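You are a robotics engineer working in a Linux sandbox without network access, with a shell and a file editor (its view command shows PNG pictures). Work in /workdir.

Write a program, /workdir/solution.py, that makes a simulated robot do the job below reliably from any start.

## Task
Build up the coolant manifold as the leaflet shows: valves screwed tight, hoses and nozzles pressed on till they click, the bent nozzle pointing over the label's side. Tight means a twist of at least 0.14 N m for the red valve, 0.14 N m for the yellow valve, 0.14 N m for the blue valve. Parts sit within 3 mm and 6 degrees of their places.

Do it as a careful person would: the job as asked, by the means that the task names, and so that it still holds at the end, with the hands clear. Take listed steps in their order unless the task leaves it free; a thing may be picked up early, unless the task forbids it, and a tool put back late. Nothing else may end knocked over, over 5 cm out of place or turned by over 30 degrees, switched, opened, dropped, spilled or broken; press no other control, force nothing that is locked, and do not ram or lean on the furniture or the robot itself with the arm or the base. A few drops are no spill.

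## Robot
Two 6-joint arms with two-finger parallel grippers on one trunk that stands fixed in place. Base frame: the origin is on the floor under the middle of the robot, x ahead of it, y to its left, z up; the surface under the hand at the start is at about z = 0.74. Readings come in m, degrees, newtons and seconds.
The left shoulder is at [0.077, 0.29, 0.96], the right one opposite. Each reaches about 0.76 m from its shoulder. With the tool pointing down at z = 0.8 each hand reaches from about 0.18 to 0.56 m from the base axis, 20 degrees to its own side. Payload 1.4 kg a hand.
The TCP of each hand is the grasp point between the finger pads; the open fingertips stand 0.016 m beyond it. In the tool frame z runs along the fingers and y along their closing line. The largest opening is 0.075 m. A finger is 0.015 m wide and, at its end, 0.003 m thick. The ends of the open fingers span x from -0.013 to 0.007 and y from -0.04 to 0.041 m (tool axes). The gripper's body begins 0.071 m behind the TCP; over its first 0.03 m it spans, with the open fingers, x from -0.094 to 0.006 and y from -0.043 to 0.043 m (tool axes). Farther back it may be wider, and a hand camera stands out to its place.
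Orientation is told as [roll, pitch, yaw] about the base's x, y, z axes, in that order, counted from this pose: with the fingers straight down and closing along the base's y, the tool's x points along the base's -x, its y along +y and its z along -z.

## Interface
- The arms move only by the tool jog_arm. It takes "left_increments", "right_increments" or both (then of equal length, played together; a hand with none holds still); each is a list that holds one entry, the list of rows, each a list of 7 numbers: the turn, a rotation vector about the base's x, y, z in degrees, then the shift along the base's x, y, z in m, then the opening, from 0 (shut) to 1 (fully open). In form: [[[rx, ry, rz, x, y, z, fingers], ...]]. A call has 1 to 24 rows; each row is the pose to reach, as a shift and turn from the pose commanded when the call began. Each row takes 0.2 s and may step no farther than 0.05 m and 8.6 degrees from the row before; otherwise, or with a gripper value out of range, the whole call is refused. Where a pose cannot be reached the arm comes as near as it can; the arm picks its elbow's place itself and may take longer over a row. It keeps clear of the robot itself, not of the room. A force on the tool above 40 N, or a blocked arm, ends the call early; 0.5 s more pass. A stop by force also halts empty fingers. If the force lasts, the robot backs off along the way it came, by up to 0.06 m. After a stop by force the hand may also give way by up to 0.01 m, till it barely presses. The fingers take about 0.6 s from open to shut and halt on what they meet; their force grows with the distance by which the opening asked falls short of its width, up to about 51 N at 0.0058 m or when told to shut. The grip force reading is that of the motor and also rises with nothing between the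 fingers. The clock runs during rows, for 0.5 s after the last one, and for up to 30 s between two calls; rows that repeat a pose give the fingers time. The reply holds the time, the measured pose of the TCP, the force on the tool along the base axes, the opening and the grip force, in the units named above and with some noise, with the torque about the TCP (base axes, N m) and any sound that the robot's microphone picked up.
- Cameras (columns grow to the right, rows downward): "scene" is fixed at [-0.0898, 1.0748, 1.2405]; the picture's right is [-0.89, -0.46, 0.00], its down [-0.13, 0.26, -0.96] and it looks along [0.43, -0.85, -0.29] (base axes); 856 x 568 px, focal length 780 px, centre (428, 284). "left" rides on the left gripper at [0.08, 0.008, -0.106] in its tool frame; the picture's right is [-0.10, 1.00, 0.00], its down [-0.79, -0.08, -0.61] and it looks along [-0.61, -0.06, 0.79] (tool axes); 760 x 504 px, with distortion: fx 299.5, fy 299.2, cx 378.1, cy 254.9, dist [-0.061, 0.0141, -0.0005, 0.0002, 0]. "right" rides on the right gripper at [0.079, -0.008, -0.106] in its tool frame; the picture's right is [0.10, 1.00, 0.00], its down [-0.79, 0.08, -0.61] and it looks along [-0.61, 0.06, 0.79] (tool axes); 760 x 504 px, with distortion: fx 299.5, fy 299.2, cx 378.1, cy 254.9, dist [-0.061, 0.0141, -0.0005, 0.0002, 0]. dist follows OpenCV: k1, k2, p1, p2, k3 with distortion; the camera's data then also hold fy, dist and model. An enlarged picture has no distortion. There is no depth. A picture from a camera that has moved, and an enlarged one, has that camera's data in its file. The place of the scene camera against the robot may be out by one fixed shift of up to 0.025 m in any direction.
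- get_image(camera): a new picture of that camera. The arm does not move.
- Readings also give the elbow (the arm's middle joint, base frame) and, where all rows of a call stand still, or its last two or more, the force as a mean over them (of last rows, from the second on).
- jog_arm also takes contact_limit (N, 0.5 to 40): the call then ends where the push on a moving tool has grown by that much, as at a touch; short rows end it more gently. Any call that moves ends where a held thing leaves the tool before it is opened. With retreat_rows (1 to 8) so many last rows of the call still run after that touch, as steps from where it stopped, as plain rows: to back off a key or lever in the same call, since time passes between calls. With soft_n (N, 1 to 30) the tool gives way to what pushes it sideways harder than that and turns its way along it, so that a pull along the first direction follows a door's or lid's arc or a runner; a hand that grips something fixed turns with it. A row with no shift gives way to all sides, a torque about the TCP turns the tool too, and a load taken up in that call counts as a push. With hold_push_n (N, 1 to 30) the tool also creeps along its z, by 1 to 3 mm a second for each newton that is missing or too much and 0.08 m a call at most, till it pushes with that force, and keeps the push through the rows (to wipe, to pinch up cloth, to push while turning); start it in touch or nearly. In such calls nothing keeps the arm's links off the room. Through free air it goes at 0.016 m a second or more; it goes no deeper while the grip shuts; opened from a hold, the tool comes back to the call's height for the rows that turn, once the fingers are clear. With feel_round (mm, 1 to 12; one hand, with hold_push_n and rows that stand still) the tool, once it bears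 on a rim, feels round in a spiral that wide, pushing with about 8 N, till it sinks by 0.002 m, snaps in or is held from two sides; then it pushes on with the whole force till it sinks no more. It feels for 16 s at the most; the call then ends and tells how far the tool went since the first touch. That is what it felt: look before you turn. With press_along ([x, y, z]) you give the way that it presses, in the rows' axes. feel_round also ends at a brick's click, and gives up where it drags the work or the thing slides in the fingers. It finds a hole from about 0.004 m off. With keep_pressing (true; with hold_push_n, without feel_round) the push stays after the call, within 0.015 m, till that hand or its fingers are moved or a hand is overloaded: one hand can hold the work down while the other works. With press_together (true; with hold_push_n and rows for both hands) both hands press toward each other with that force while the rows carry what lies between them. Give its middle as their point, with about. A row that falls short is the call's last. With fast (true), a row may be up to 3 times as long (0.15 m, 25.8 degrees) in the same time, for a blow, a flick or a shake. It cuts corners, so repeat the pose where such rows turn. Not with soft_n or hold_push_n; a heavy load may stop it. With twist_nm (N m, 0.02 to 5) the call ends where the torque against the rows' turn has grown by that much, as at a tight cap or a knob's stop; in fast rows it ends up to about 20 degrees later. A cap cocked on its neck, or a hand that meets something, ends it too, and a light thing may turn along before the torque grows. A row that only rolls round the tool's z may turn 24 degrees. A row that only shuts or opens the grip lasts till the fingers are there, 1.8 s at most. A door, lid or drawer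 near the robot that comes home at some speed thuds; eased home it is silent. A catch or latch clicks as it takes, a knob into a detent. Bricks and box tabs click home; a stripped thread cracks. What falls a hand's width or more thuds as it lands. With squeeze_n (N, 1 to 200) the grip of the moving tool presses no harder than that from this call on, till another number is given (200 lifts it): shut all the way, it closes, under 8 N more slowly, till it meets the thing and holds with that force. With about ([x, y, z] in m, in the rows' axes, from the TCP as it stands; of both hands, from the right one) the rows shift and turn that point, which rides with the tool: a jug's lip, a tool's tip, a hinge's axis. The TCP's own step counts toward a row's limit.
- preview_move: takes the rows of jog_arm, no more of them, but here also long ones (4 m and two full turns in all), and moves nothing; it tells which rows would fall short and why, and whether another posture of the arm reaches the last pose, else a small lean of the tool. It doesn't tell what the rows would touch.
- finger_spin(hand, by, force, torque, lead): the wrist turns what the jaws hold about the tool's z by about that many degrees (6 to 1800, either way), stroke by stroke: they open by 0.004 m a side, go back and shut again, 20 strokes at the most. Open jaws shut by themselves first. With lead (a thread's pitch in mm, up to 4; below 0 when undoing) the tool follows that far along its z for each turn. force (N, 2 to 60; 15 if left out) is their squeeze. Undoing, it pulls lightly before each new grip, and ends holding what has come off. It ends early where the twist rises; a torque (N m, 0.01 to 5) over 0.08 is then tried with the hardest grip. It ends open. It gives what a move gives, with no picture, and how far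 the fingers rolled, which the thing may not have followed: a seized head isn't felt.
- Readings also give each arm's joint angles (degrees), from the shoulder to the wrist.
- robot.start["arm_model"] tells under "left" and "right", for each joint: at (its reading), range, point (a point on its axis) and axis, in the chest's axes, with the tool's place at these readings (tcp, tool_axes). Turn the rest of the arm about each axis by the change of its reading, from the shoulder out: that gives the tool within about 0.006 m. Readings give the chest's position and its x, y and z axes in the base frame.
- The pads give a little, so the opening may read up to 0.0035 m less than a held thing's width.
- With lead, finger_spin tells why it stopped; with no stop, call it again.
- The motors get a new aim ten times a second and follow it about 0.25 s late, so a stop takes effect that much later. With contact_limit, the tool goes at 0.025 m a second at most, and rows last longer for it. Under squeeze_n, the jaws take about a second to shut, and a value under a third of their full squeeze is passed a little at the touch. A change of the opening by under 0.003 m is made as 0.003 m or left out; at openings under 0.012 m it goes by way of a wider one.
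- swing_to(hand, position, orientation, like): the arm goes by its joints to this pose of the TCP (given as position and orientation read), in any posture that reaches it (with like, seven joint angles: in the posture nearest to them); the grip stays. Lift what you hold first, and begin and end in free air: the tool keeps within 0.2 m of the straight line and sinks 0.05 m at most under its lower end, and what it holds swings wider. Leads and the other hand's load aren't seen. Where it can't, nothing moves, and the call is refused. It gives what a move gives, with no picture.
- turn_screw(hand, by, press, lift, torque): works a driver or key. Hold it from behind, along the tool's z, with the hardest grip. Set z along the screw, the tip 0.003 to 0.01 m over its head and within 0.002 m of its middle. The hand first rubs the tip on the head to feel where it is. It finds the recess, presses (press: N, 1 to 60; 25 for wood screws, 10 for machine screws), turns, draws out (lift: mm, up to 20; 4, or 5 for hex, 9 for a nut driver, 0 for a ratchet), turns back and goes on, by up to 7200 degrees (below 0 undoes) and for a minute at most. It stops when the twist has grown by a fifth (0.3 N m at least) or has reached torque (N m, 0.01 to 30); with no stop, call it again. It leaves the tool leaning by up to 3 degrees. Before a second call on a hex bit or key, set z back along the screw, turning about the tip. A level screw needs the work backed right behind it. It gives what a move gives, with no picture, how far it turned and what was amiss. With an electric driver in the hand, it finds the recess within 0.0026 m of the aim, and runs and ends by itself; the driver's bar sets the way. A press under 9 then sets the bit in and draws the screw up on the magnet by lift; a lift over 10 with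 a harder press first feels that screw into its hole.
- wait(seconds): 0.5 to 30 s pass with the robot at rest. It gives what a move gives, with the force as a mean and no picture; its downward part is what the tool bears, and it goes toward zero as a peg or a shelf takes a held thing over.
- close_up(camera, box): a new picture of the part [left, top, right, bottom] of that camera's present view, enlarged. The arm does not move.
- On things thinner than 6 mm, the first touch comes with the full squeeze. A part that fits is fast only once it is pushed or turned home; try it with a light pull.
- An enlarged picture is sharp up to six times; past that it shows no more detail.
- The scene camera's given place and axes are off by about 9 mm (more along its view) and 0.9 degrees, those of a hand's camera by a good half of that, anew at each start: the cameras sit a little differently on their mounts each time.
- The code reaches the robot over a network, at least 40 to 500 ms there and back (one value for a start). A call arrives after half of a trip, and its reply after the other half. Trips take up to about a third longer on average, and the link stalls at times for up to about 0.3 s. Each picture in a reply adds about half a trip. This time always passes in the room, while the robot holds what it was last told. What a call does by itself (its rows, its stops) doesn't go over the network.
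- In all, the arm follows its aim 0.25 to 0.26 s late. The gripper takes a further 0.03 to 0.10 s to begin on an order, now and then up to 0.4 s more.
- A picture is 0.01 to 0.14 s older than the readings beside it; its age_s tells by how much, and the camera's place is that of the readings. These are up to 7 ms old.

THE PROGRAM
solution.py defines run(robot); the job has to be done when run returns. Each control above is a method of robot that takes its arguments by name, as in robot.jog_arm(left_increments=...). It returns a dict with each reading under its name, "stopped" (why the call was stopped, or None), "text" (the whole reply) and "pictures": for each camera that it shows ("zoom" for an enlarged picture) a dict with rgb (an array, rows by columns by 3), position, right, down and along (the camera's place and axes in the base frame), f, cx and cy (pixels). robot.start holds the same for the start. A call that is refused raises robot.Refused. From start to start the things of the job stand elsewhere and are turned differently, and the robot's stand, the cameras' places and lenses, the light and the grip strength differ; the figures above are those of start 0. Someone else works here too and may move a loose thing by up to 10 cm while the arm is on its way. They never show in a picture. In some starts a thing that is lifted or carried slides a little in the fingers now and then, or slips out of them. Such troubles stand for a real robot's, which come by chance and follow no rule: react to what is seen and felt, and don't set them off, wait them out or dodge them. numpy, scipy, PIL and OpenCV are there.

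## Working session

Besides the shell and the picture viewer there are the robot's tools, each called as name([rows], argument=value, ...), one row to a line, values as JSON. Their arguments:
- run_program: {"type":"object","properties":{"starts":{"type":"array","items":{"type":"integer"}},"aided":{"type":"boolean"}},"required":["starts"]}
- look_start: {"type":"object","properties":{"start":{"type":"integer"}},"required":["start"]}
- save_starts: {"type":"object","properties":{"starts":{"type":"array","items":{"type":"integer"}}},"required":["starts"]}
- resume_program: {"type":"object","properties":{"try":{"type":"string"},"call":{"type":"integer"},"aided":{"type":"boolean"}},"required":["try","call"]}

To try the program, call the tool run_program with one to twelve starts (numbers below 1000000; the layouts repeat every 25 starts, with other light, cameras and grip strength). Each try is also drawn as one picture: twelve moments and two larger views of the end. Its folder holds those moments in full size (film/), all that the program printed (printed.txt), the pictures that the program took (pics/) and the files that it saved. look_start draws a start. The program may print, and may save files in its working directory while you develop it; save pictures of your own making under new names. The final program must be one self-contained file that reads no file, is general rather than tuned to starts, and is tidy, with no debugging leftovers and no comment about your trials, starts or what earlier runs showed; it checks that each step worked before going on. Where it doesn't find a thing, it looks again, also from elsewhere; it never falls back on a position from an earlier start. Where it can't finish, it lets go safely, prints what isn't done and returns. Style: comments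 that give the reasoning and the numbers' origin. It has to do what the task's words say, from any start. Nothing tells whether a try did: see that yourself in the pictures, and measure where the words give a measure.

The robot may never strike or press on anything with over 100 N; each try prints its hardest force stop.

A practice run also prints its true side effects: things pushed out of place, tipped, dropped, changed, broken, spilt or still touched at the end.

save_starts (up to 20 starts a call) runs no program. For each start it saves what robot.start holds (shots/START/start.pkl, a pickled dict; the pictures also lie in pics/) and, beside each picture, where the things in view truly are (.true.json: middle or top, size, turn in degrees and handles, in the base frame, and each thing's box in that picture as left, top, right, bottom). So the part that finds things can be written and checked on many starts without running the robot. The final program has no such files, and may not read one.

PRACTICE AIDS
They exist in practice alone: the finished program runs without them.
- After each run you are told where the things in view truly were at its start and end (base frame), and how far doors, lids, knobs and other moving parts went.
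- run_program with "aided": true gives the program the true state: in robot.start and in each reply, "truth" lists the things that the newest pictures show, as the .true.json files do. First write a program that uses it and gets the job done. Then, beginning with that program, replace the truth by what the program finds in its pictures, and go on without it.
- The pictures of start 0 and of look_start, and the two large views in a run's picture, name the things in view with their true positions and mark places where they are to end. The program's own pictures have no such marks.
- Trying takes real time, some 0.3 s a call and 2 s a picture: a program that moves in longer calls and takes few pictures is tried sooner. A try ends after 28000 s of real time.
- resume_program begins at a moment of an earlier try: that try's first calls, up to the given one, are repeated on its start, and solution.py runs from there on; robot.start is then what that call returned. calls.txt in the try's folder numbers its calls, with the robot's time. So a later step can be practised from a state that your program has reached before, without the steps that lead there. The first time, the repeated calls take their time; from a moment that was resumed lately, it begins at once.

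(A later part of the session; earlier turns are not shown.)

run_program(starts=[117,118,119,120,121,122,123,124])

```text
start 117: the program ran to its end; ended at 71 s after 47 calls; force stops 0; side effects: none; picture: runs/040_start117/film.png
truly, at the start (base frame, m): red valve middle [0.582, -0.092, 0.753], turned 28.0 degrees; long jointed hose middle [0.575, -0.451, 0.798], turned -76.0 degrees; jet nozzle middle [0.675, -0.545, 0.748], turned -32.0 degrees; yellow valve middle [0.56, -0.198, 0.753], turned 65.0 degrees; short jointed hose middle [0.662, -0.286, 0.751], turned -45.0 degrees; fan nozzle middle [0.449, -0.324, 0.749], turned -2.0 degrees; blue valve middle [0.545, 0.154, 0.753], turned -40.0 degrees; medium jointed hose middle [0.494, -0.385, 0.755], turned 155.0 degrees; bent nozzle middle [0.296, -0.211, 0.749], turned 28.0 degrees; valve block middle [0.47, 0.13, 0.748], turned -90.0 degrees
truly, at the end (base frame, m): red valve middle [0.582, -0.092, 0.753], turned 28.0 degrees; long jointed hose middle [0.575, -0.451, 0.798], turned -76.0 degrees; jet nozzle middle [0.675, -0.545, 0.748], turned -32.0 degrees; yellow valve middle [0.56, -0.198, 0.753], turned 65.0 degrees; short jointed hose middle [0.662, -0.286, 0.751], turned -45.0 degrees; fan nozzle middle [0.449, -0.324, 0.749], turned -2.0 degrees; blue valve middle [0.545, 0.154, 0.753], turned -40.0 degrees; medium jointed hose middle [0.494, -0.385, 0.755], turned 155.0 degrees; bent nozzle middle [0.296, -0.211, 0.749], turned 28.0 degrees; valve block middle [0.47, 0.13, 0.748], turned -90.0 degrees; scrap tray middle [0.46, 0.36, 0.754], turned -90.0 degrees; leaflet middle [0.739, -0.03, 0.873], turned -90.0 degrees; hose board middle [0.561, -0.392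, 0.751], turned -76.0 degrees

start 118: the program ran to its end; ended at 61 s after 47 calls; force stops 0; side effects: none; picture: runs/040_start118/film.png
truly, at the start (base frame, m): red valve middle [0.574, 0.155, 0.753], turned -60.0 degrees; long jointed hose middle [0.585, -0.261, 0.798], turned -94.0 degrees; jet nozzle middle [0.573, -0.345, 0.748], turned -118.0 degrees; yellow valve middle [0.613, 0.347, 0.757], turned 25.0 degrees; short jointed hose middle [0.56, 0.094, 0.751], turned -22.0 degrees; fan nozzle middle [0.394, -0.037, 0.749], turned 50.0 degrees; blue valve middle [0.37, 0.174, 0.753], turned 25.0 degrees; medium jointed hose middle [0.479, -0.333, 0.751], turned 171.0 degrees; bent nozzle middle [0.604, 0.01, 0.749], turned -89.0 degrees; valve block middle [0.561, 0.319, 0.748], turned -96.0 degrees; leaflet middle [0.754, 0.07, 0.873], turned -87.0 degrees; scrap tray middle [0.46, 0.56, 0.754], turned -90.0 degrees
truly, at the end (base frame, m): red valve middle [0.574, 0.155, 0.753], turned -60.0 degrees; long jointed hose middle [0.585, -0.261, 0.798], turned -94.0 degrees; jet nozzle middle [0.573, -0.345, 0.748], turned -118.0 degrees; yellow valve middle [0.613, 0.347, 0.757], turned 25.0 degrees; short jointed hose middle [0.56, 0.094, 0.751], turned -22.0 degrees; fan nozzle middle [0.394, -0.037, 0.749], turned 50.0 degrees; blue valve middle [0.37, 0.174, 0.753], turned 25.0 degrees; medium jointed hose middle [0.479, -0.333, 0.751], turned 171.0 degrees; bent nozzle middle [0.604, 0.01, 0.749], turned -89.0 degrees; scrap tray middle [0.46, 0.56, 0.754], turned -90.0 degrees; leaflet middle [0.754, 0.07, 0.873], turned -87.0 degrees; valve block middle [0.561, 0.319, 0.748], turned -96.0 degrees; hose board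 middle [0.59, -0.201, 0.751], turned -94.0 degrees; cone head middle [0.44, 0.72, 0.784], turned -90.0 degrees

start 119: the program ran to its end; ended at 69 s after 47 calls; force stops 0; side effects: none; picture: runs/040_start119/film.png
truly, at the start (base frame, m): red valve middle [0.399, 0.092, 0.753], turned 107.0 degrees; long jointed hose middle [0.569, -0.377, 0.798], turned -99.0 degrees; jet nozzle middle [0.349, -0.137, 0.748], turned 15.0 degrees; yellow valve middle [0.599, -0.178, 0.753], turned -59.0 degrees; short jointed hose middle [0.465, -0.008, 0.751], turned 113.0 degrees; fan nozzle middle [0.806, -0.253, 0.749], turned -65.0 degrees; blue valve middle [0.543, 0.31, 0.755], turned 77.0 degrees; medium jointed hose middle [0.702, -0.279, 0.751], turned 26.0 degrees; bent nozzle middle [0.375, -0.414, 0.749], turned 109.0 degrees; valve block middle [0.532, 0.201, 0.748], turned -101.0 degrees; hose board middle [0.579, -0.317, 0.751], turned -99.0 degrees
truly, at the end (base frame, m): red valve middle [0.399, 0.092, 0.753], turned 107.0 degrees; long jointed hose middle [0.569, -0.377, 0.798], turned -99.0 degrees; jet nozzle middle [0.349, -0.137, 0.748], turned 15.0 degrees; yellow valve middle [0.599, -0.178, 0.753], turned -59.0 degrees; short jointed hose middle [0.465, -0.008, 0.751], turned 113.0 degrees; fan nozzle middle [0.806, -0.253, 0.749], turned -65.0 degrees; blue valve middle [0.543, 0.31, 0.755], turned 77.0 degrees; medium jointed hose middle [0.702, -0.279, 0.751], turned 26.0 degrees; bent nozzle middle [0.375, -0.414, 0.749], turned 109.0 degrees; leaflet middle [0.75, 0.114, 0.873], turned -80.0 degrees; valve block middle [0.532, 0.201, 0.748], turned -101.0 degrees; scrap tray middle [0.51, 0.46, 0.754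], turned -90.0 degrees; hose board middle [0.579, -0.317, 0.751], turned -99.0 degrees

start 120: the program ran to its end; ended at 62 s after 47 calls; force stops 0; side effects: none; picture: runs/040_start120/film.png
truly, at the start (base frame, m): red valve middle [0.491, 0.228, 0.753], turned 127.0 degrees; long jointed hose middle [0.554, -0.273, 0.798], turned -98.0 degrees; jet nozzle middle [0.481, -0.23, 0.748], turned 132.0 degrees; yellow valve middle [0.411, 0.07, 0.753], turned 125.0 degrees; short jointed hose middle [0.591, 0.044, 0.751], turned -114.0 degrees; fan nozzle middle [0.372, -0.058, 0.749], turned 68.0 degrees; blue valve middle [0.553, 0.274, 0.753], turned -33.0 degrees; medium jointed hose middle [0.619, -0.303, 0.751], turned -61.0 degrees; bent nozzle middle [0.41, -0.22, 0.749], turned -61.0 degrees; valve block middle [0.47, 0.33, 0.748], turned -90.0 degrees; scrap tray middle [0.46, 0.56, 0.754], turned -90.0 degrees; hose board middle [0.563, -0.214, 0.751], turned -98.0 degrees; leaflet middle [0.766, 0.078, 0.873], turned -80.0 degrees
truly, at the end (base frame, m): red valve middle [0.491, 0.228, 0.753], turned 127.0 degrees; long jointed hose middle [0.554, -0.273, 0.798], turned -98.0 degrees; jet nozzle middle [0.481, -0.23, 0.748], turned 132.0 degrees; yellow valve middle [0.411, 0.07, 0.753], turned 125.0 degrees; short jointed hose middle [0.591, 0.044, 0.751], turned -114.0 degrees; fan nozzle middle [0.372, -0.058, 0.749], turned 68.0 degrees; blue valve middle [0.553, 0.274, 0.753], turned -33.0 degrees; medium jointed hose middle [0.619, -0.303, 0.751], turned -61.0 degrees; bent nozzle middle [0.41, -0.22, 0.749], turned -61.0 degrees; valve block middle [0.47, 0.33, 0.748], turned -90.0 degrees; hose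 board middle [0.563, -0.214, 0.751], turned -98.0 degrees; leaflet middle [0.766, 0.078, 0.873], turned -80.0 degrees

start 121: the program ran to its end; ended at 85 s after 47 calls; force stops 0; side effects: none; picture: runs/040_start121/film.png
truly, at the start (base frame, m): red valve middle [0.541, 0.204, 0.753], turned -146.0 degrees; long jointed hose middle [0.557, -0.405, 0.798], turned -92.0 degrees; jet nozzle middle [0.683, -0.26, 0.748], turned -132.0 degrees; yellow valve middle [0.557, -0.042, 0.753], turned 166.0 degrees; short jointed hose middle [0.57, 0.063, 0.751], turned -49.0 degrees; fan nozzle middle [0.58, -0.162, 0.749], turned -40.0 degrees; blue valve middle [0.413, 0.246, 0.753], turned -31.0 degrees; medium jointed hose middle [0.51, -0.239, 0.751], turned 90.0 degrees; bent nozzle middle [0.397, 0.052, 0.749], turned 19.0 degrees; valve block middle [0.47, 0.23, 0.748], turned -90.0 degrees; hose board middle [0.559, -0.345, 0.751], turned -92.0 degrees; scrap tray middle [0.46, 0.46, 0.754], turned -90.0 degrees
truly, at the end (base frame, m): red valve middle [0.541, 0.204, 0.753], turned -146.0 degrees; long jointed hose middle [0.557, -0.405, 0.798], turned -92.0 degrees; jet nozzle middle [0.683, -0.26, 0.748], turned -132.0 degrees; yellow valve middle [0.557, -0.042, 0.753], turned 166.0 degrees; short jointed hose middle [0.57, 0.063, 0.751], turned -49.0 degrees; fan nozzle middle [0.58, -0.162, 0.749], turned -40.0 degrees; blue valve middle [0.413, 0.246, 0.753], turned -31.0 degrees; medium jointed hose middle [0.51, -0.239, 0.751], turned 90.0 degrees; bent nozzle middle [0.397, 0.052, 0.749], turned 19.0 degrees; scrap tray middle [0.46, 0.46, 0.754], turned -90.0 degrees; valve block middle [0.47, 0.23, 0.748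], turned -90.0 degrees; hose board middle [0.559, -0.345, 0.751], turned -92.0 degrees; leaflet middle [0.758, 0.083, 0.873], turned -80.0 degrees

start 122: the program ran to its end; ended at 65 s after 47 calls; force stops 0; side effects: none; picture: runs/040_start122/film.png
truly, at the start (base frame, m): red valve middle [0.571, 0.153, 0.753], turned -175.0 degrees; long jointed hose middle [0.656, -0.282, 0.798], turned -55.0 degrees; jet nozzle middle [0.411, -0.187, 0.748], turned -60.0 degrees; yellow valve middle [0.359, -0.027, 0.753], turned -153.0 degrees; short jointed hose middle [0.376, 0.056, 0.751], turned -115.0 degrees; fan nozzle middle [0.431, 0.076, 0.75], turned 57.0 degrees; blue valve middle [0.57, 0.268, 0.753], turned 87.0 degrees; medium jointed hose middle [0.526, 0.005, 0.751], turned -102.0 degrees; bent nozzle middle [0.386, 0.182, 0.749], turned 29.0 degrees; valve block middle [0.47, 0.33, 0.748], turned -90.0 degrees; scrap tray middle [0.46, 0.56, 0.754], turned -90.0 degrees; hose board middle [0.621, -0.233, 0.751], turned -55.0 degrees
truly, at the end (base frame, m): red valve middle [0.571, 0.153, 0.753], turned -175.0 degrees; long jointed hose middle [0.656, -0.282, 0.798], turned -55.0 degrees; jet nozzle middle [0.411, -0.187, 0.748], turned -60.0 degrees; yellow valve middle [0.359, -0.027, 0.753], turned -153.0 degrees; short jointed hose middle [0.376, 0.056, 0.751], turned -115.0 degrees; fan nozzle middle [0.431, 0.076, 0.75], turned 57.0 degrees; blue valve middle [0.57, 0.268, 0.753], turned 87.0 degrees; medium jointed hose middle [0.526, 0.005, 0.751], turned -102.0 degrees; bent nozzle middle [0.386, 0.182, 0.749], turned 29.0 degrees; valve block middle [0.47, 0.33, 0.748], turned -90.0 degrees; scrap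 tray middle [0.46, 0.56, 0.754], turned -90.0 degrees; cone head middle [0.44, 0.72, 0.784], turned -90.0 degrees; leaflet middle [0.769, 0.105, 0.873], turned -93.0 degrees

start 123: the program ran to its end; ended at 66 s after 47 calls; force stops 0; side effects: none; picture: runs/040_start123/film.png
truly, at the start (base frame, m): red valve middle [0.429, 0.174, 0.753], turned -73.0 degrees; long jointed hose middle [0.678, -0.088, 0.798], turned -107.0 degrees; jet nozzle middle [0.729, -0.234, 0.748], turned -63.0 degrees; yellow valve middle [0.565, 0.092, 0.753], turned -56.0 degrees; short jointed hose middle [0.553, 0.031, 0.751], turned -116.0 degrees; fan nozzle middle [0.372, -0.128, 0.749], turned -171.0 degrees; blue valve middle [0.325, 0.12, 0.753], turned -175.0 degrees; medium jointed hose middle [0.431, 0.087, 0.751], turned 71.0 degrees; bent nozzle middle [0.346, 0.026, 0.749], turned -86.0 degrees; valve block middle [0.47, 0.43, 0.748], turned -90.0 degrees; leaflet middle [0.69, 0.377, 0.873], turned -100.0 degrees
truly, at the end (base frame, m): red valve middle [0.429, 0.174, 0.753], turned -73.0 degrees; long jointed hose middle [0.678, -0.088, 0.798], turned -107.0 degrees; jet nozzle middle [0.729, -0.234, 0.748], turned -63.0 degrees; yellow valve middle [0.565, 0.092, 0.753], turned -56.0 degrees; short jointed hose middle [0.553, 0.031, 0.751], turned -116.0 degrees; fan nozzle middle [0.372, -0.128, 0.749], turned -171.0 degrees; blue valve middle [0.325, 0.12, 0.753], turned -175.0 degrees; medium jointed hose middle [0.431, 0.087, 0.751], turned 71.0 degrees; bent nozzle middle [0.346, 0.026, 0.749], turned -86.0 degrees; valve block middle [0.47, 0.43, 0.748], turned -90.0 degrees; hose board middle [0.695, -0.03, 0.751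], turned -107.0 degrees; leaflet middle [0.69, 0.377, 0.873], turned -100.0 degrees

start 124: the program ran to its end; ended at 84 s after 47 calls; force stops 0; side effects: none; picture: runs/040_start124/film.png
truly, at the start (base frame, m): red valve middle [0.574, 0.268, 0.753], turned 70.0 degrees; long jointed hose middle [0.571, -0.269, 0.798], turned -93.0 degrees; jet nozzle middle [0.255, -0.141, 0.748], turned -132.0 degrees; yellow valve middle [0.354, 0.004, 0.753], turned 141.0 degrees; short jointed hose middle [0.483, -0.131, 0.752], turned -127.0 degrees; fan nozzle middle [0.665, -0.268, 0.749], turned 38.0 degrees; blue valve middle [0.39, 0.167, 0.753], turned -94.0 degrees; medium jointed hose middle [0.473, -0.337, 0.751], turned -43.0 degrees; bent nozzle middle [0.565, -0.391, 0.749], turned 160.0 degrees; valve block middle [0.47, 0.28, 0.748], turned -90.0 degrees; leaflet middle [0.741, 0.11, 0.873], turned -95.0 degrees
truly, at the end (base frame, m): red valve middle [0.574, 0.268, 0.753], turned 70.0 degrees; long jointed hose middle [0.571, -0.269, 0.798], turned -93.0 degrees; jet nozzle middle [0.255, -0.141, 0.748], turned -132.0 degrees; yellow valve middle [0.354, 0.004, 0.753], turned 141.0 degrees; short jointed hose middle [0.483, -0.131, 0.752], turned -127.0 degrees; fan nozzle middle [0.665, -0.268, 0.749], turned 38.0 degrees; blue valve middle [0.39, 0.167, 0.753], turned -94.0 degrees; medium jointed hose middle [0.473, -0.337, 0.751], turned -43.0 degrees; bent nozzle middle [0.565, -0.391, 0.749], turned 160.0 degrees; scrap tray middle [0.46, 0.51, 0.754], turned -90.0 degrees; hose board middle [0.574, -0.209, 0.751], turned -93.0 degrees; leaflet middle [0.741, 0.11, 0.873], turned -95.0 degrees; cone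 head middle [0.44, 0.67, 0.784], turned -90.0 degrees; valve block middle [0.47, 0.28, 0.748], turned -90.0 degrees
```

```bash
cd /workdir/dev; wc -l *.py; cat b.sh mk.py last.sh; ls ../runs | tail -40
```

```text
    77 arm0.py
   121 calib.py
    26 colstat.py
   258 core.py
    50 dbg.py
    14 e1.py
    20 e10.py
    31 e11.py
    19 e2.py
    20 e3.py
    20 e4.py
    39 e5.py
    11 e6.py
    25 e7.py
     9 e8.py
    19 e9.py
    19 errfit.py
    37 errfit2.py
    59 errfit3.py
    29 exp_base.py
   117 hands.py
   105 job.py
    85 kin.py
    12 lay.py
    61 manfit.py
     8 mk.py
    25 mock.py
    20 mont.py
    24 off.py
   181 parts.py
   137 plan.py
    23 rect.py
    73 shapefit.py
    47 shapes.py
    26 top.py
   224 vis.py
   153 world.py
    28 x1.py
    38 x10.py
    73 x11.py
   105 x12.py
    79 x13.py
    12 x14.py
    25 x2.py
    32 x3.py
    30 x4.py
    26 x5.py
    33 x6.py
    26 x7.py
    30 x8.py
    35 x9.py
  2796 total
#!/bin/bash
python3 /workdir/dev/mk.py kin vis shapes core calib parts world plan job hands dbg "$@" && python3 -m py_compile /workdir/solution.py && echo built
import sys
out=''
for f in sys.argv[1:]:
    s=open('/workdir/dev/'+f+'.py').read()
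    if '#BEGIN' in s: s=s[s.index('#BEGIN')+6:]
    if '#STOP' in s: s=s[:s.index('#STOP')]
    out+=s+'\n'
open('/workdir/solution.py','w').write(out)
#!/bin/bash
cd /workdir; d=$(ls -d runs/* | tail -1); echo $d; cut -c1-${1:-240} $d/out.txt;  awk '!/^(time|left_|right_|chest|###|$| time|left joints|right joints)/ && !/times; it has an f/' $d/replies.txt | cut -c1-300 | sort | uniq -c | sort -rn | head
022_start0
022_start2
022_start33
022_start6
023_start2
023_start3
023_start5
023_start7
024_start2
025_start2
026_start2
027_start2
028_start2
029_start2
030_start2
031_start2
032_start2
033_start2
034_start2
035_start2
036_start2
037_start2
038_start2
039_start104
039_start109
039_start110
039_start111
039_start112
039_start113
039_start114
039_start115
039_start116
040_start117
040_start118
040_start119
040_start120
040_start121
040_start122
040_start123
040_start124
```

```bash
cd /workdir/dev; cat kin.py vis.py shapes.py
```

```text
import numpy as np, cv2, pickle, time, itertools
from scipy.spatial.transform import Rotation

UP = np.array([0.0, 0.0, 1.0])
TABLE = 0.74
SIDE = {'left': 1.0, 'right': -1.0}
DOWN = np.diag([-1.0, 1.0, -1.0])

def unit(v):
    v = np.asarray(v, float)
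    return v / np.linalg.norm(v, axis=-1, keepdims=True)

def rot(vector_deg):
    return Rotation.from_rotvec(vector_deg, degrees=True).as_matrix()

def rotvec(R):
    return Rotation.from_matrix(R).as_rotvec(degrees=True)

def pose(R=None, p=None):
    R = np.eye(3) if R is None else np.asarray(R)
    p = np.zeros(3) if p is None else np.asarray(p)
    T = np.zeros(np.broadcast_shapes(R.shape[:-2], p.shape[:-1]) + (4, 4))
    T[..., :3, :3], T[..., :3, 3], T[..., 3, 3] = R, p, 1.0
    return T

inv = np.linalg.inv

def apply(T, P):
    return np.asarray(P) @ np.swapaxes(T[..., :3, :3], -1, -2) + (T[..., None, :3, 3] if T.ndim > 2 else T[:3, 3])

def shifted(T, d):
    T = T.copy(); T[..., :3, 3] += d
    return T

UPPER, FORE, FORE_BEND, WRIST = 0.264, 0.2522, 13.76, 0.074
WRIST_IN_TOOL = np.array([-0.044, 0.0, -0.1663])
LIMITS = np.array([[-148, 148], [-88, 118], [13.76, 175], [-88, 81], [-88, 88], [-118, 118]], float)

def fk(hand, q):
    q = np.asarray(q, float)
    a = np.radians(q)
    zero = np.zeros(q.shape[:-1])
    er = np.stack([np.cos(a[..., 0]), np.sin(a[..., 0]), zero], -1)
    et = np.cross(UP, er)
    def ray(t): return np.sin(t)[..., None] * er + np.cos(t)[..., None] * UP
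    pitch = a[..., 1] + a[..., 2] + a[..., 3]
    shoulder = np.array([0.06, 0.3 * SIDE[hand], 0.96]) + 0.02 * er
    elbow = shoulder + UPPER * ray(a[..., 1])
    wrist = elbow + FORE * ray(a[..., 1] + a[..., 2] - np.radians(FORE_BEND))
    R = np.stack([ray(pitch + np.pi / 2), et, ray(pitch)], -1)
    R = R @ Rotation.from_euler('XZ', a[..., 4:6].reshape(-1, 2)).as_matrix().reshape(R.shape)
    return pose(R, wrist + WRIST * ray(pitch) - R @ WRIST_IN_TOOL), elbow, wrist

def ik(hand, T):
    R = T[..., :3, :3]
    w = T[..., :3, 3] + R @ WRIST_IN_TOOL - [0.06, 0.3 * SIDE[hand], 0.96]
    q1 = np.arctan2(w[..., 1], w[..., 0])
    er = np.stack([np.cos(q1), np.sin(q1), 0 * q1], -1)
    z = R[..., :, 2]
    q5 = np.arcsin(np.clip(-(z * np.cross(UP, er)).sum(-1), -1, 1))
    pitch = np.arctan2((z * er).sum(-1), z[..., 2]) % (2 * np.pi)
    n5 = np.cos(pitch)[..., None] * er - np.sin(pitch)[..., None] * UP
    q6 = np.arctan2(-(R[..., :, 1] * n5).sum(-1), (R[..., :, 0] * n5).sum(-1))
    r = np.hypot(w[..., 0], w[..., 1]) - 0.02 - WRIST * np.sin(pitch)
    h = w[..., 2] - WRIST * np.cos(pitch)
    span = np.hypot(r, h)
    bend = np.arccos(np.clip((span ** 2 - UPPER ** 2 - FORE ** 2) / (2 * UPPER * FORE), -1, 1))
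    q2 = np.arctan2(r, h) - np.arctan2(FORE * np.sin(bend), UPPER + FORE * np.cos(bend))
    q3 = bend + np.radians(FORE_BEND)
    q = np.degrees(np.stack([q1, q2, q3, pitch - q2 - q3, q5, q6], -1))
    room = np.minimum(q - LIMITS[:, 0], LIMITS[:, 1] - q)
    room[..., 2] = np.minimum(LIMITS[2, 1] - q[..., 2], (UPPER + FORE - span) * 500)
    return q, room.min(-1)

def read_pose(reply, hand):
    R = Rotation.from_euler('xyz', reply[hand + '_orientation'], degrees=True).as_matrix() @ DOWN
    return pose(R, reply[hand + '_position'])

def read_joints(reply, hand):
    a = np.array(reply[hand + '_joint angles'], float)
    s = -SIDE[hand]
    return np.array([s * a[0], a[1], a[3], a[4], s * (a[5] - 90), s * a[6]])

def tool_pose(p, heading=0.0, lean=0.0, side=0.0):
    return pose(rot([0, 0, heading]) @ rot([side, 0, 0]) @ rot([0, -lean, 0]) @ DOWN, p)
from kin import *
#BEGIN
def ramp(x, zero, one):
    return np.clip((x - zero) / (one - zero), 0.0, 1.0)


def chroma(rgb):
    logs = np.log(rgb + 4.0)
    return logs[..., 0] - logs[..., 1], logs[..., 2] - logs[..., 1]


def likeness(rgb, colour, cast):
    u, v = chroma(rgb)
    u, v = u - cast[0], v - cast[1]
    hue, strength = np.degrees(np.arctan2(v, u)), np.hypot(u, v)
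    green = -(0.86 * u + 0.51 * v)
    if colour == 'red':
        return ramp(hue, -40, -28) * ramp(hue, 30, 15) * ramp(strength, 0.2, 0.5)
    if colour == 'yellow':
        return ramp(hue, -115, -100) * ramp(hue, -58, -68) * ramp(strength, 0.35, 0.7)
    if colour == 'brass':
        return ramp(hue, -115, -100) * ramp(hue, -40, -52) * ramp(strength, 0.35, 0.7)
    if colour == 'blue':
        return ramp(hue, 85, 105) * ramp(hue, 170, 150) * ramp(strength, 0.15, 0.35)
    if colour == 'wood':
        return ramp(hue, -76, -68) * ramp(hue, -28, -38) * ramp(strength, 0.15, 0.3) * ramp(strength, 1.3, 1.0)
    if colour == 'bench':
        return ramp(green, 0.09, 0.16) * ramp(np.abs(0.51 * u - 0.86 * v), 0.22, 0.12)
    if colour == 'grey':
        return ramp(green, 0.18, 0.10) * ramp(strength, 0.28, 0.16)
    return np.ones_like(u)


def colour_cast(rgb):
    smooth = cv2.blur(rgb.astype(np.float32), (3, 3))[::2, ::2]
    u, v = chroma(smooth)
    green = (u < -0.08) & (u > -0.45) & (v < -0.03) & (v > -0.4) & (smooth[..., 1] > 70)
    return np.array([np.median(u[green]) + 0.2, np.median(v[green]) + 0.12])


class Picture:
    def __init__(self, data, cast):
        self.rgb = data['rgb'].astype(np.float32)
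        self.smooth = cv2.GaussianBlur(self.rgb, (0, 0), 0.7)
        self.size = np.array(self.rgb.shape[1::-1])
        self.f = np.array([data['f'], data.get('fy', data['f'])])
        self.centre = np.array([data['cx'], data['cy']]) - 0.5
        self.dist = data.get('dist')
        self.cast = cast
        self.maps = {}

    def project(self, P):
        xy = P[..., :2] / np.maximum(P[..., 2:], 0.005)
        if self.dist is not None:
            k1, k2, p1, p2, _ = self.dist
            x, y = xy[..., 0], xy[..., 1]
            r2 = np.minimum(x * x + y * y, 3.0)
            s = 1 + k1 * r2 + k2 * r2 * r2
            xy = np.stack([x * s + 2 * p1 * x * y + p2 * (r2 + 2 * x * x),
                           y * s + 2 * p2 * x * y + p1 * (r2 + 2 * y * y)], -1)
        return xy * self.f + self.centre

    def ray(self, uv):
        uv = np.asarray(uv, float)
        xy = (uv - self.centre) / self.f
        for _ in range(6):
            P = np.concatenate([xy, np.ones_like(xy[..., :1])], -1)
            xy = xy + (uv - self.project(P)) / self.f
        return P

    def inside(self, uv, border=0):
        return ((uv >= border) & (uv <= self.size - 1 - border)).all(-1)

    def map(self, colour):
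        if colour not in self.maps:
            self.maps[colour] = likeness(self.smooth, colour, self.cast).astype(np.float32)
        return self.maps[colour]


def sample(image, uv):
    uv = uv.astype(np.float32)
    return cv2.remap(image, uv[..., 0], uv[..., 1], cv2.INTER_LINEAR, borderMode=cv2.BORDER_REPLICATE)


def lathe(profile_mm, n=32):
    a = np.arange(n) * 2 * np.pi / n
    z, r = np.array(profile_mm, float).T / 1000
    r = r[:, None] * (1 + (1 - np.cos(np.pi / n)) * 2 / 3)
    return np.stack(np.broadcast_arrays(r * np.cos(a), r * np.sin(a), z[:, None]), -1).reshape(-1, 3)


def block(x, y, z):
    return np.array([[a, b, c] for a in x for b in y for c in z], float) / 1000


def placed(body, T):
    return [(apply(T, points), colour) for points, colour in body]


def draw(mask, uv, value=1):
    hull = cv2.convexHull(np.clip(uv, -4000, 4000).astype(np.float32))
    cv2.fillConvexPoly(mask, np.round(hull * 8).astype(np.int32), value, shift=3)


def silhouette(picture, body, X):
    mask = np.zeros(picture.rgb.shape[:2], np.uint8)
    for points, _ in body:
        P = apply(X, points)
        P = P[P[:, 2] > 0.01]
        if len(P) > 3:
            draw(mask, picture.project(P))
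    return mask


def outline(picture, body, X, hidden=None, count=260):
    rims = []
    mask = silhouette(picture, [piece for piece in body if piece[1] != 'metal'], X)
    for points, colour in body:
        P = apply(X, points)
        if colour is None or P[:, 2].min() < 0.02:
            continue
        order = cv2.convexHull((P[:, :2] / P[:, 2:]).astype(np.float32), returnPoints=False).ravel()
        ring = points[np.append(order, order[0])]
        run = np.append(0, np.cumsum(np.linalg.norm(np.diff(picture.project(apply(X, ring)), axis=0), axis=1)))
        rims.append((ring, run, colour))
    spacing = max(2.0, min(8.0, sum(run[-1] for _, run, _ in rims) / count))
    found = [np.zeros((0, 3)), np.zeros((0, 2)), np.zeros(0, 'U6')]
    for ring, run, colour in rims:
        at = np.arange(0.5 * spacing, run[-1], spacing)[:, None] + [0, -1, 1]
        P = np.stack([np.interp(at, run, ring[:, k], period=run[-1]) for k in range(3)], -1)
        uv = picture.project(apply(X, P.reshape(-1, 3))).reshape(-1, 3, 2)
        along = unit(uv[:, 2] - uv[:, 1] + 1e-9)
        normal = np.stack([along[:, 1], -along[:, 0]], -1)
        keep = picture.inside(uv[:, 0], 4)
        x, y = np.clip(np.round(uv[:, 0] + 2.2 * normal), 0, picture.size - 1).astype(int).T
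        keep &= mask[y, x] == 0
        if hidden is not None:
            keep &= hidden[y, x] == 0
        found = [np.concatenate(pair) for pair in zip(found, (P[keep, 0], normal[keep], np.full(keep.sum(), colour, 'U6')))]
    return found


def find_edges(picture, uv, normal, colours, reach, per_mm):
    deep = int(np.clip(2 * per_mm, 3, 20))
    steps = np.arange(-reach - deep - 1, reach + deep + 2)
    line = uv[:, None] + steps[:, None] * normal[:, None]
    along = normal[:, None, ::-1] * [1, -1]
    rgb = sum(sample(picture.smooth, line + k * along) for k in (-1, 0, 1)) / 3
    root = np.sqrt(rgb + 10)
    slope = np.linalg.norm(np.roll(root, -1, 1) - np.roll(root, 1, 1), axis=2)
    same = np.zeros(line.shape[:2])
    for colour in set(colours):
        same[colours == colour] = likeness(rgb[colours == colour], colour, picture.cast)

    def at(values, offset):
        return values[:, deep + 1 + offset:][:, :2 * reach + 1]

    def most(values, offsets):
        return np.maximum.reduce([at(values, k) for k in offsets])

    before, here, after = at(slope, -1), at(slope, 0), at(slope, 1)
    sharp = np.maximum(here - np.minimum(at(slope, -3), at(slope, 3)), 0)
    coloured = (np.minimum(here / 1.2, 1 + here / 20) * (0.03 + most(same, (-3, -2)))
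                * (1 - 0.93 * at(same, 3)))
    plain = (np.minimum(sharp / 0.5, 1 + sharp / 20) * (0.25 + 0.75 * most(same, range(-deep, -1)))
             * (1 - 0.5 * at(same, 3)))
    if deep > 5:
        plain *= 1 - 0.6 * ramp(most(slope, range(4, deep * 2 // 3 + 1)), 0.3, 0.7)
    score = np.where(np.isin(colours, ('grey', 'metal'))[:, None], plain, coloured)
    score *= (here >= before) & (here >= after) & (here > 0.2)
    offsets = np.arange(-reach, reach + 1)
    score *= np.exp(-0.75 * (offsets / reach) ** 2)
    best = score.argmax(1)
    rows = np.arange(len(best))
    a, b, c = before[rows, best], here[rows, best], after[rows, best]
    shift = offsets[best] + np.clip(0.5 * (a - c) / np.minimum(a - 2 * b + c, -1e-6), -0.5, 0.5)
    return shift, np.minimum(score[rows, best] * 2.5, 1.0)


def nudge(X, step):
    return X @ pose(Rotation.from_rotvec(step[:3]).as_matrix(), step[3:])


def departure(X0, X):
    D = inv(X0) @ X
    return np.r_[Rotation.from_matrix(D[:3, :3]).as_rotvec(), D[:3, 3]]


def edge_terms(picture, body, X, hidden, reach):
    points, normal, colours = outline(picture, body, X, hidden)
    if not len(points):
        return np.zeros((0, 6)), np.zeros(0), np.zeros(0)
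    uv = picture.project(apply(X, points))
    per_mm = picture.f[0] / np.median(apply(X, points)[:, 2]) / 1000
    shift, weight = find_edges(picture, uv, normal, colours, reach, per_mm)
    motions = [np.cross(axis, points) for axis in np.eye(3)] + list(np.eye(3))
    J = np.stack([((picture.project(apply(X, points + 1e-6 * m)) - uv) * normal).sum(1) / 1e-6 for m in motions], 1)
    return J, shift, weight


def fit(views, body, X, spread, reaches=(12, 8, 5, 3, 3, 3), X0=None):
    X0 = X if X0 is None else X0
    prior = inv(spread)
    for reach in reaches:
        J, shift, weight = (np.concatenate(t) for t in zip(*[edge_terms(p, body, X, h, reach) for p, h in views]))
        step, off = np.zeros(6), departure(X0, X)
        for scale in (reach, reach / 2, max(reach / 4, 0.7), max(reach / 6, 0.6)):
            w = weight / (1 + ((shift - J @ step) / scale) ** 2) ** 2 / max(2.0, reach / 2) ** 2
            H = (J.T * w) @ J + prior
            step = np.linalg.solve(H, (J.T * w) @ shift - prior @ off)
        X = nudge(X, step)
    good = (np.abs(shift - J @ step) < 1.3) & (weight > 0.3)
    return X, inv(H), good.sum() / max(len(good), 20)
#END
def camera_pose(p):
    R=np.array([p['right'],p['down'],p['along']]).T; u,_,v=np.linalg.svd(R)
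    return pose(u@v,p['position'])
def overlay(picture,body,X,hidden=None,img=None,reach=3):
    img=picture.rgb.astype('u1').copy() if img is None else img
    P,n,c=outline(picture,body,X,hidden)
    if not len(P): return img
    uv=picture.project(apply(X,P)); s,w=find_edges(picture,uv,n,c,reach,picture.f[0]/np.median(apply(X,P)[:,2])/1000)
    for a,b,ww in zip(uv,s,w): cv2.circle(img,tuple(np.round(a*8).astype(int)),10,(0,255,255) if abs(b)<1.3 and ww>.3 else (255,0,255),-1,shift=3)
    return img
from vis import *
#BEGIN
COLOURS = ('red', 'yellow', 'blue')
PORT_SPACING, RING_RADIUS, BLOCK_TOP, RING_TOP = 75.0, 15.8, 28.0, 39.7
PORTS = {colour: np.array([0, k * PORT_SPACING, RING_TOP]) / 1000 for colour, k in zip(COLOURS, (1, 0, -1))}
RINGS = [(lathe([(BLOCK_TOP, RING_RADIUS), (RING_TOP - 1, RING_RADIUS), (RING_TOP, RING_RADIUS - 1)])
          + port * [1, 1, 0], colour) for colour, port in PORTS.items()]


def ball(top):
    return lathe([(top - 12, 5), (top - 9.5, 6.5), (top - 7, 7), (top - 5, 7), (top - 2.5, 6.2), (top - 1, 5.27), (top, 3.9)])


def valve(colour):
    return [(lathe([(0, 4.9), (2.5, 4.9)]), 'brass'), (lathe([(2.5, 5.7), (9, 5.7)]), None),
            (lathe([(9, 13), (10, 13.9), (22, 13.9), (23, 13)]), 'brass'),
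            (lathe([(23, 11), (47, 11), (49, 9)]), colour), (lathe([(31.3, 12.4), (38.5, 12.4)]), colour),
            (ball(61), colour)]


def hose(links):
    body = [(lathe([(0, 10.2), (0.7, 11), (12, 11), (16.3, 6.4)]), 'grey')]
    body += [(lathe([(z, 10.4), (z + 1, 11), (z + 7.8, 11), (z + 15.8, 6.7)]), 'grey') for z in 16 * np.arange(1, links + 1)]
    return body + [(ball(27.5 + 16 * links), 'grey')]


def nozzle(colour):
    body = [lathe([(0, 10.3), (0.7, 11), (12.1, 11)]), lathe([(12.1, 10.55), (15, 10.55), (21, 6.9)])]
    if colour == 'red':
        body += [lathe([(21, 6.9), (45, 2.9)])]
    elif colour == 'yellow':
        body += [np.vstack([block([-3, 3], [-5, 5], [20]), block([-3, 3], [-16, 16], [40]), block([-2.5, 2.5], [-15.6, 15.6], [43])])]
    else:
        body += [lathe([(21, 6.9), (35.4, 6.9), (38, 3.8)]),
                 apply(pose(rot([0, -90, 0]), [0, 0, 0.0295]), lathe([(3, 5.57), (21.7, 3.33)]))]
    return [(points, colour) for points in body]


def finger(side, gap, grow=0.0):
    """One finger in the tool frame: a triangular plate, flat inside, thickening toward its root."""
    inner = gap * 500 - grow
    return np.vstack([block([x0 - grow, 6 + grow], [side * inner, side * (inner + thick + 2 * grow)], [z])
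                      for x0, thick, z in ((-6, 3, 16 + grow), (-94, 30, -71))])


def gripper(gap, grow=0.0):
    return [(finger(side, gap, grow), None) for side in (-1, 1)] + [(block([-94, 8], [-50, 50], [-100, -66]), None)]
```

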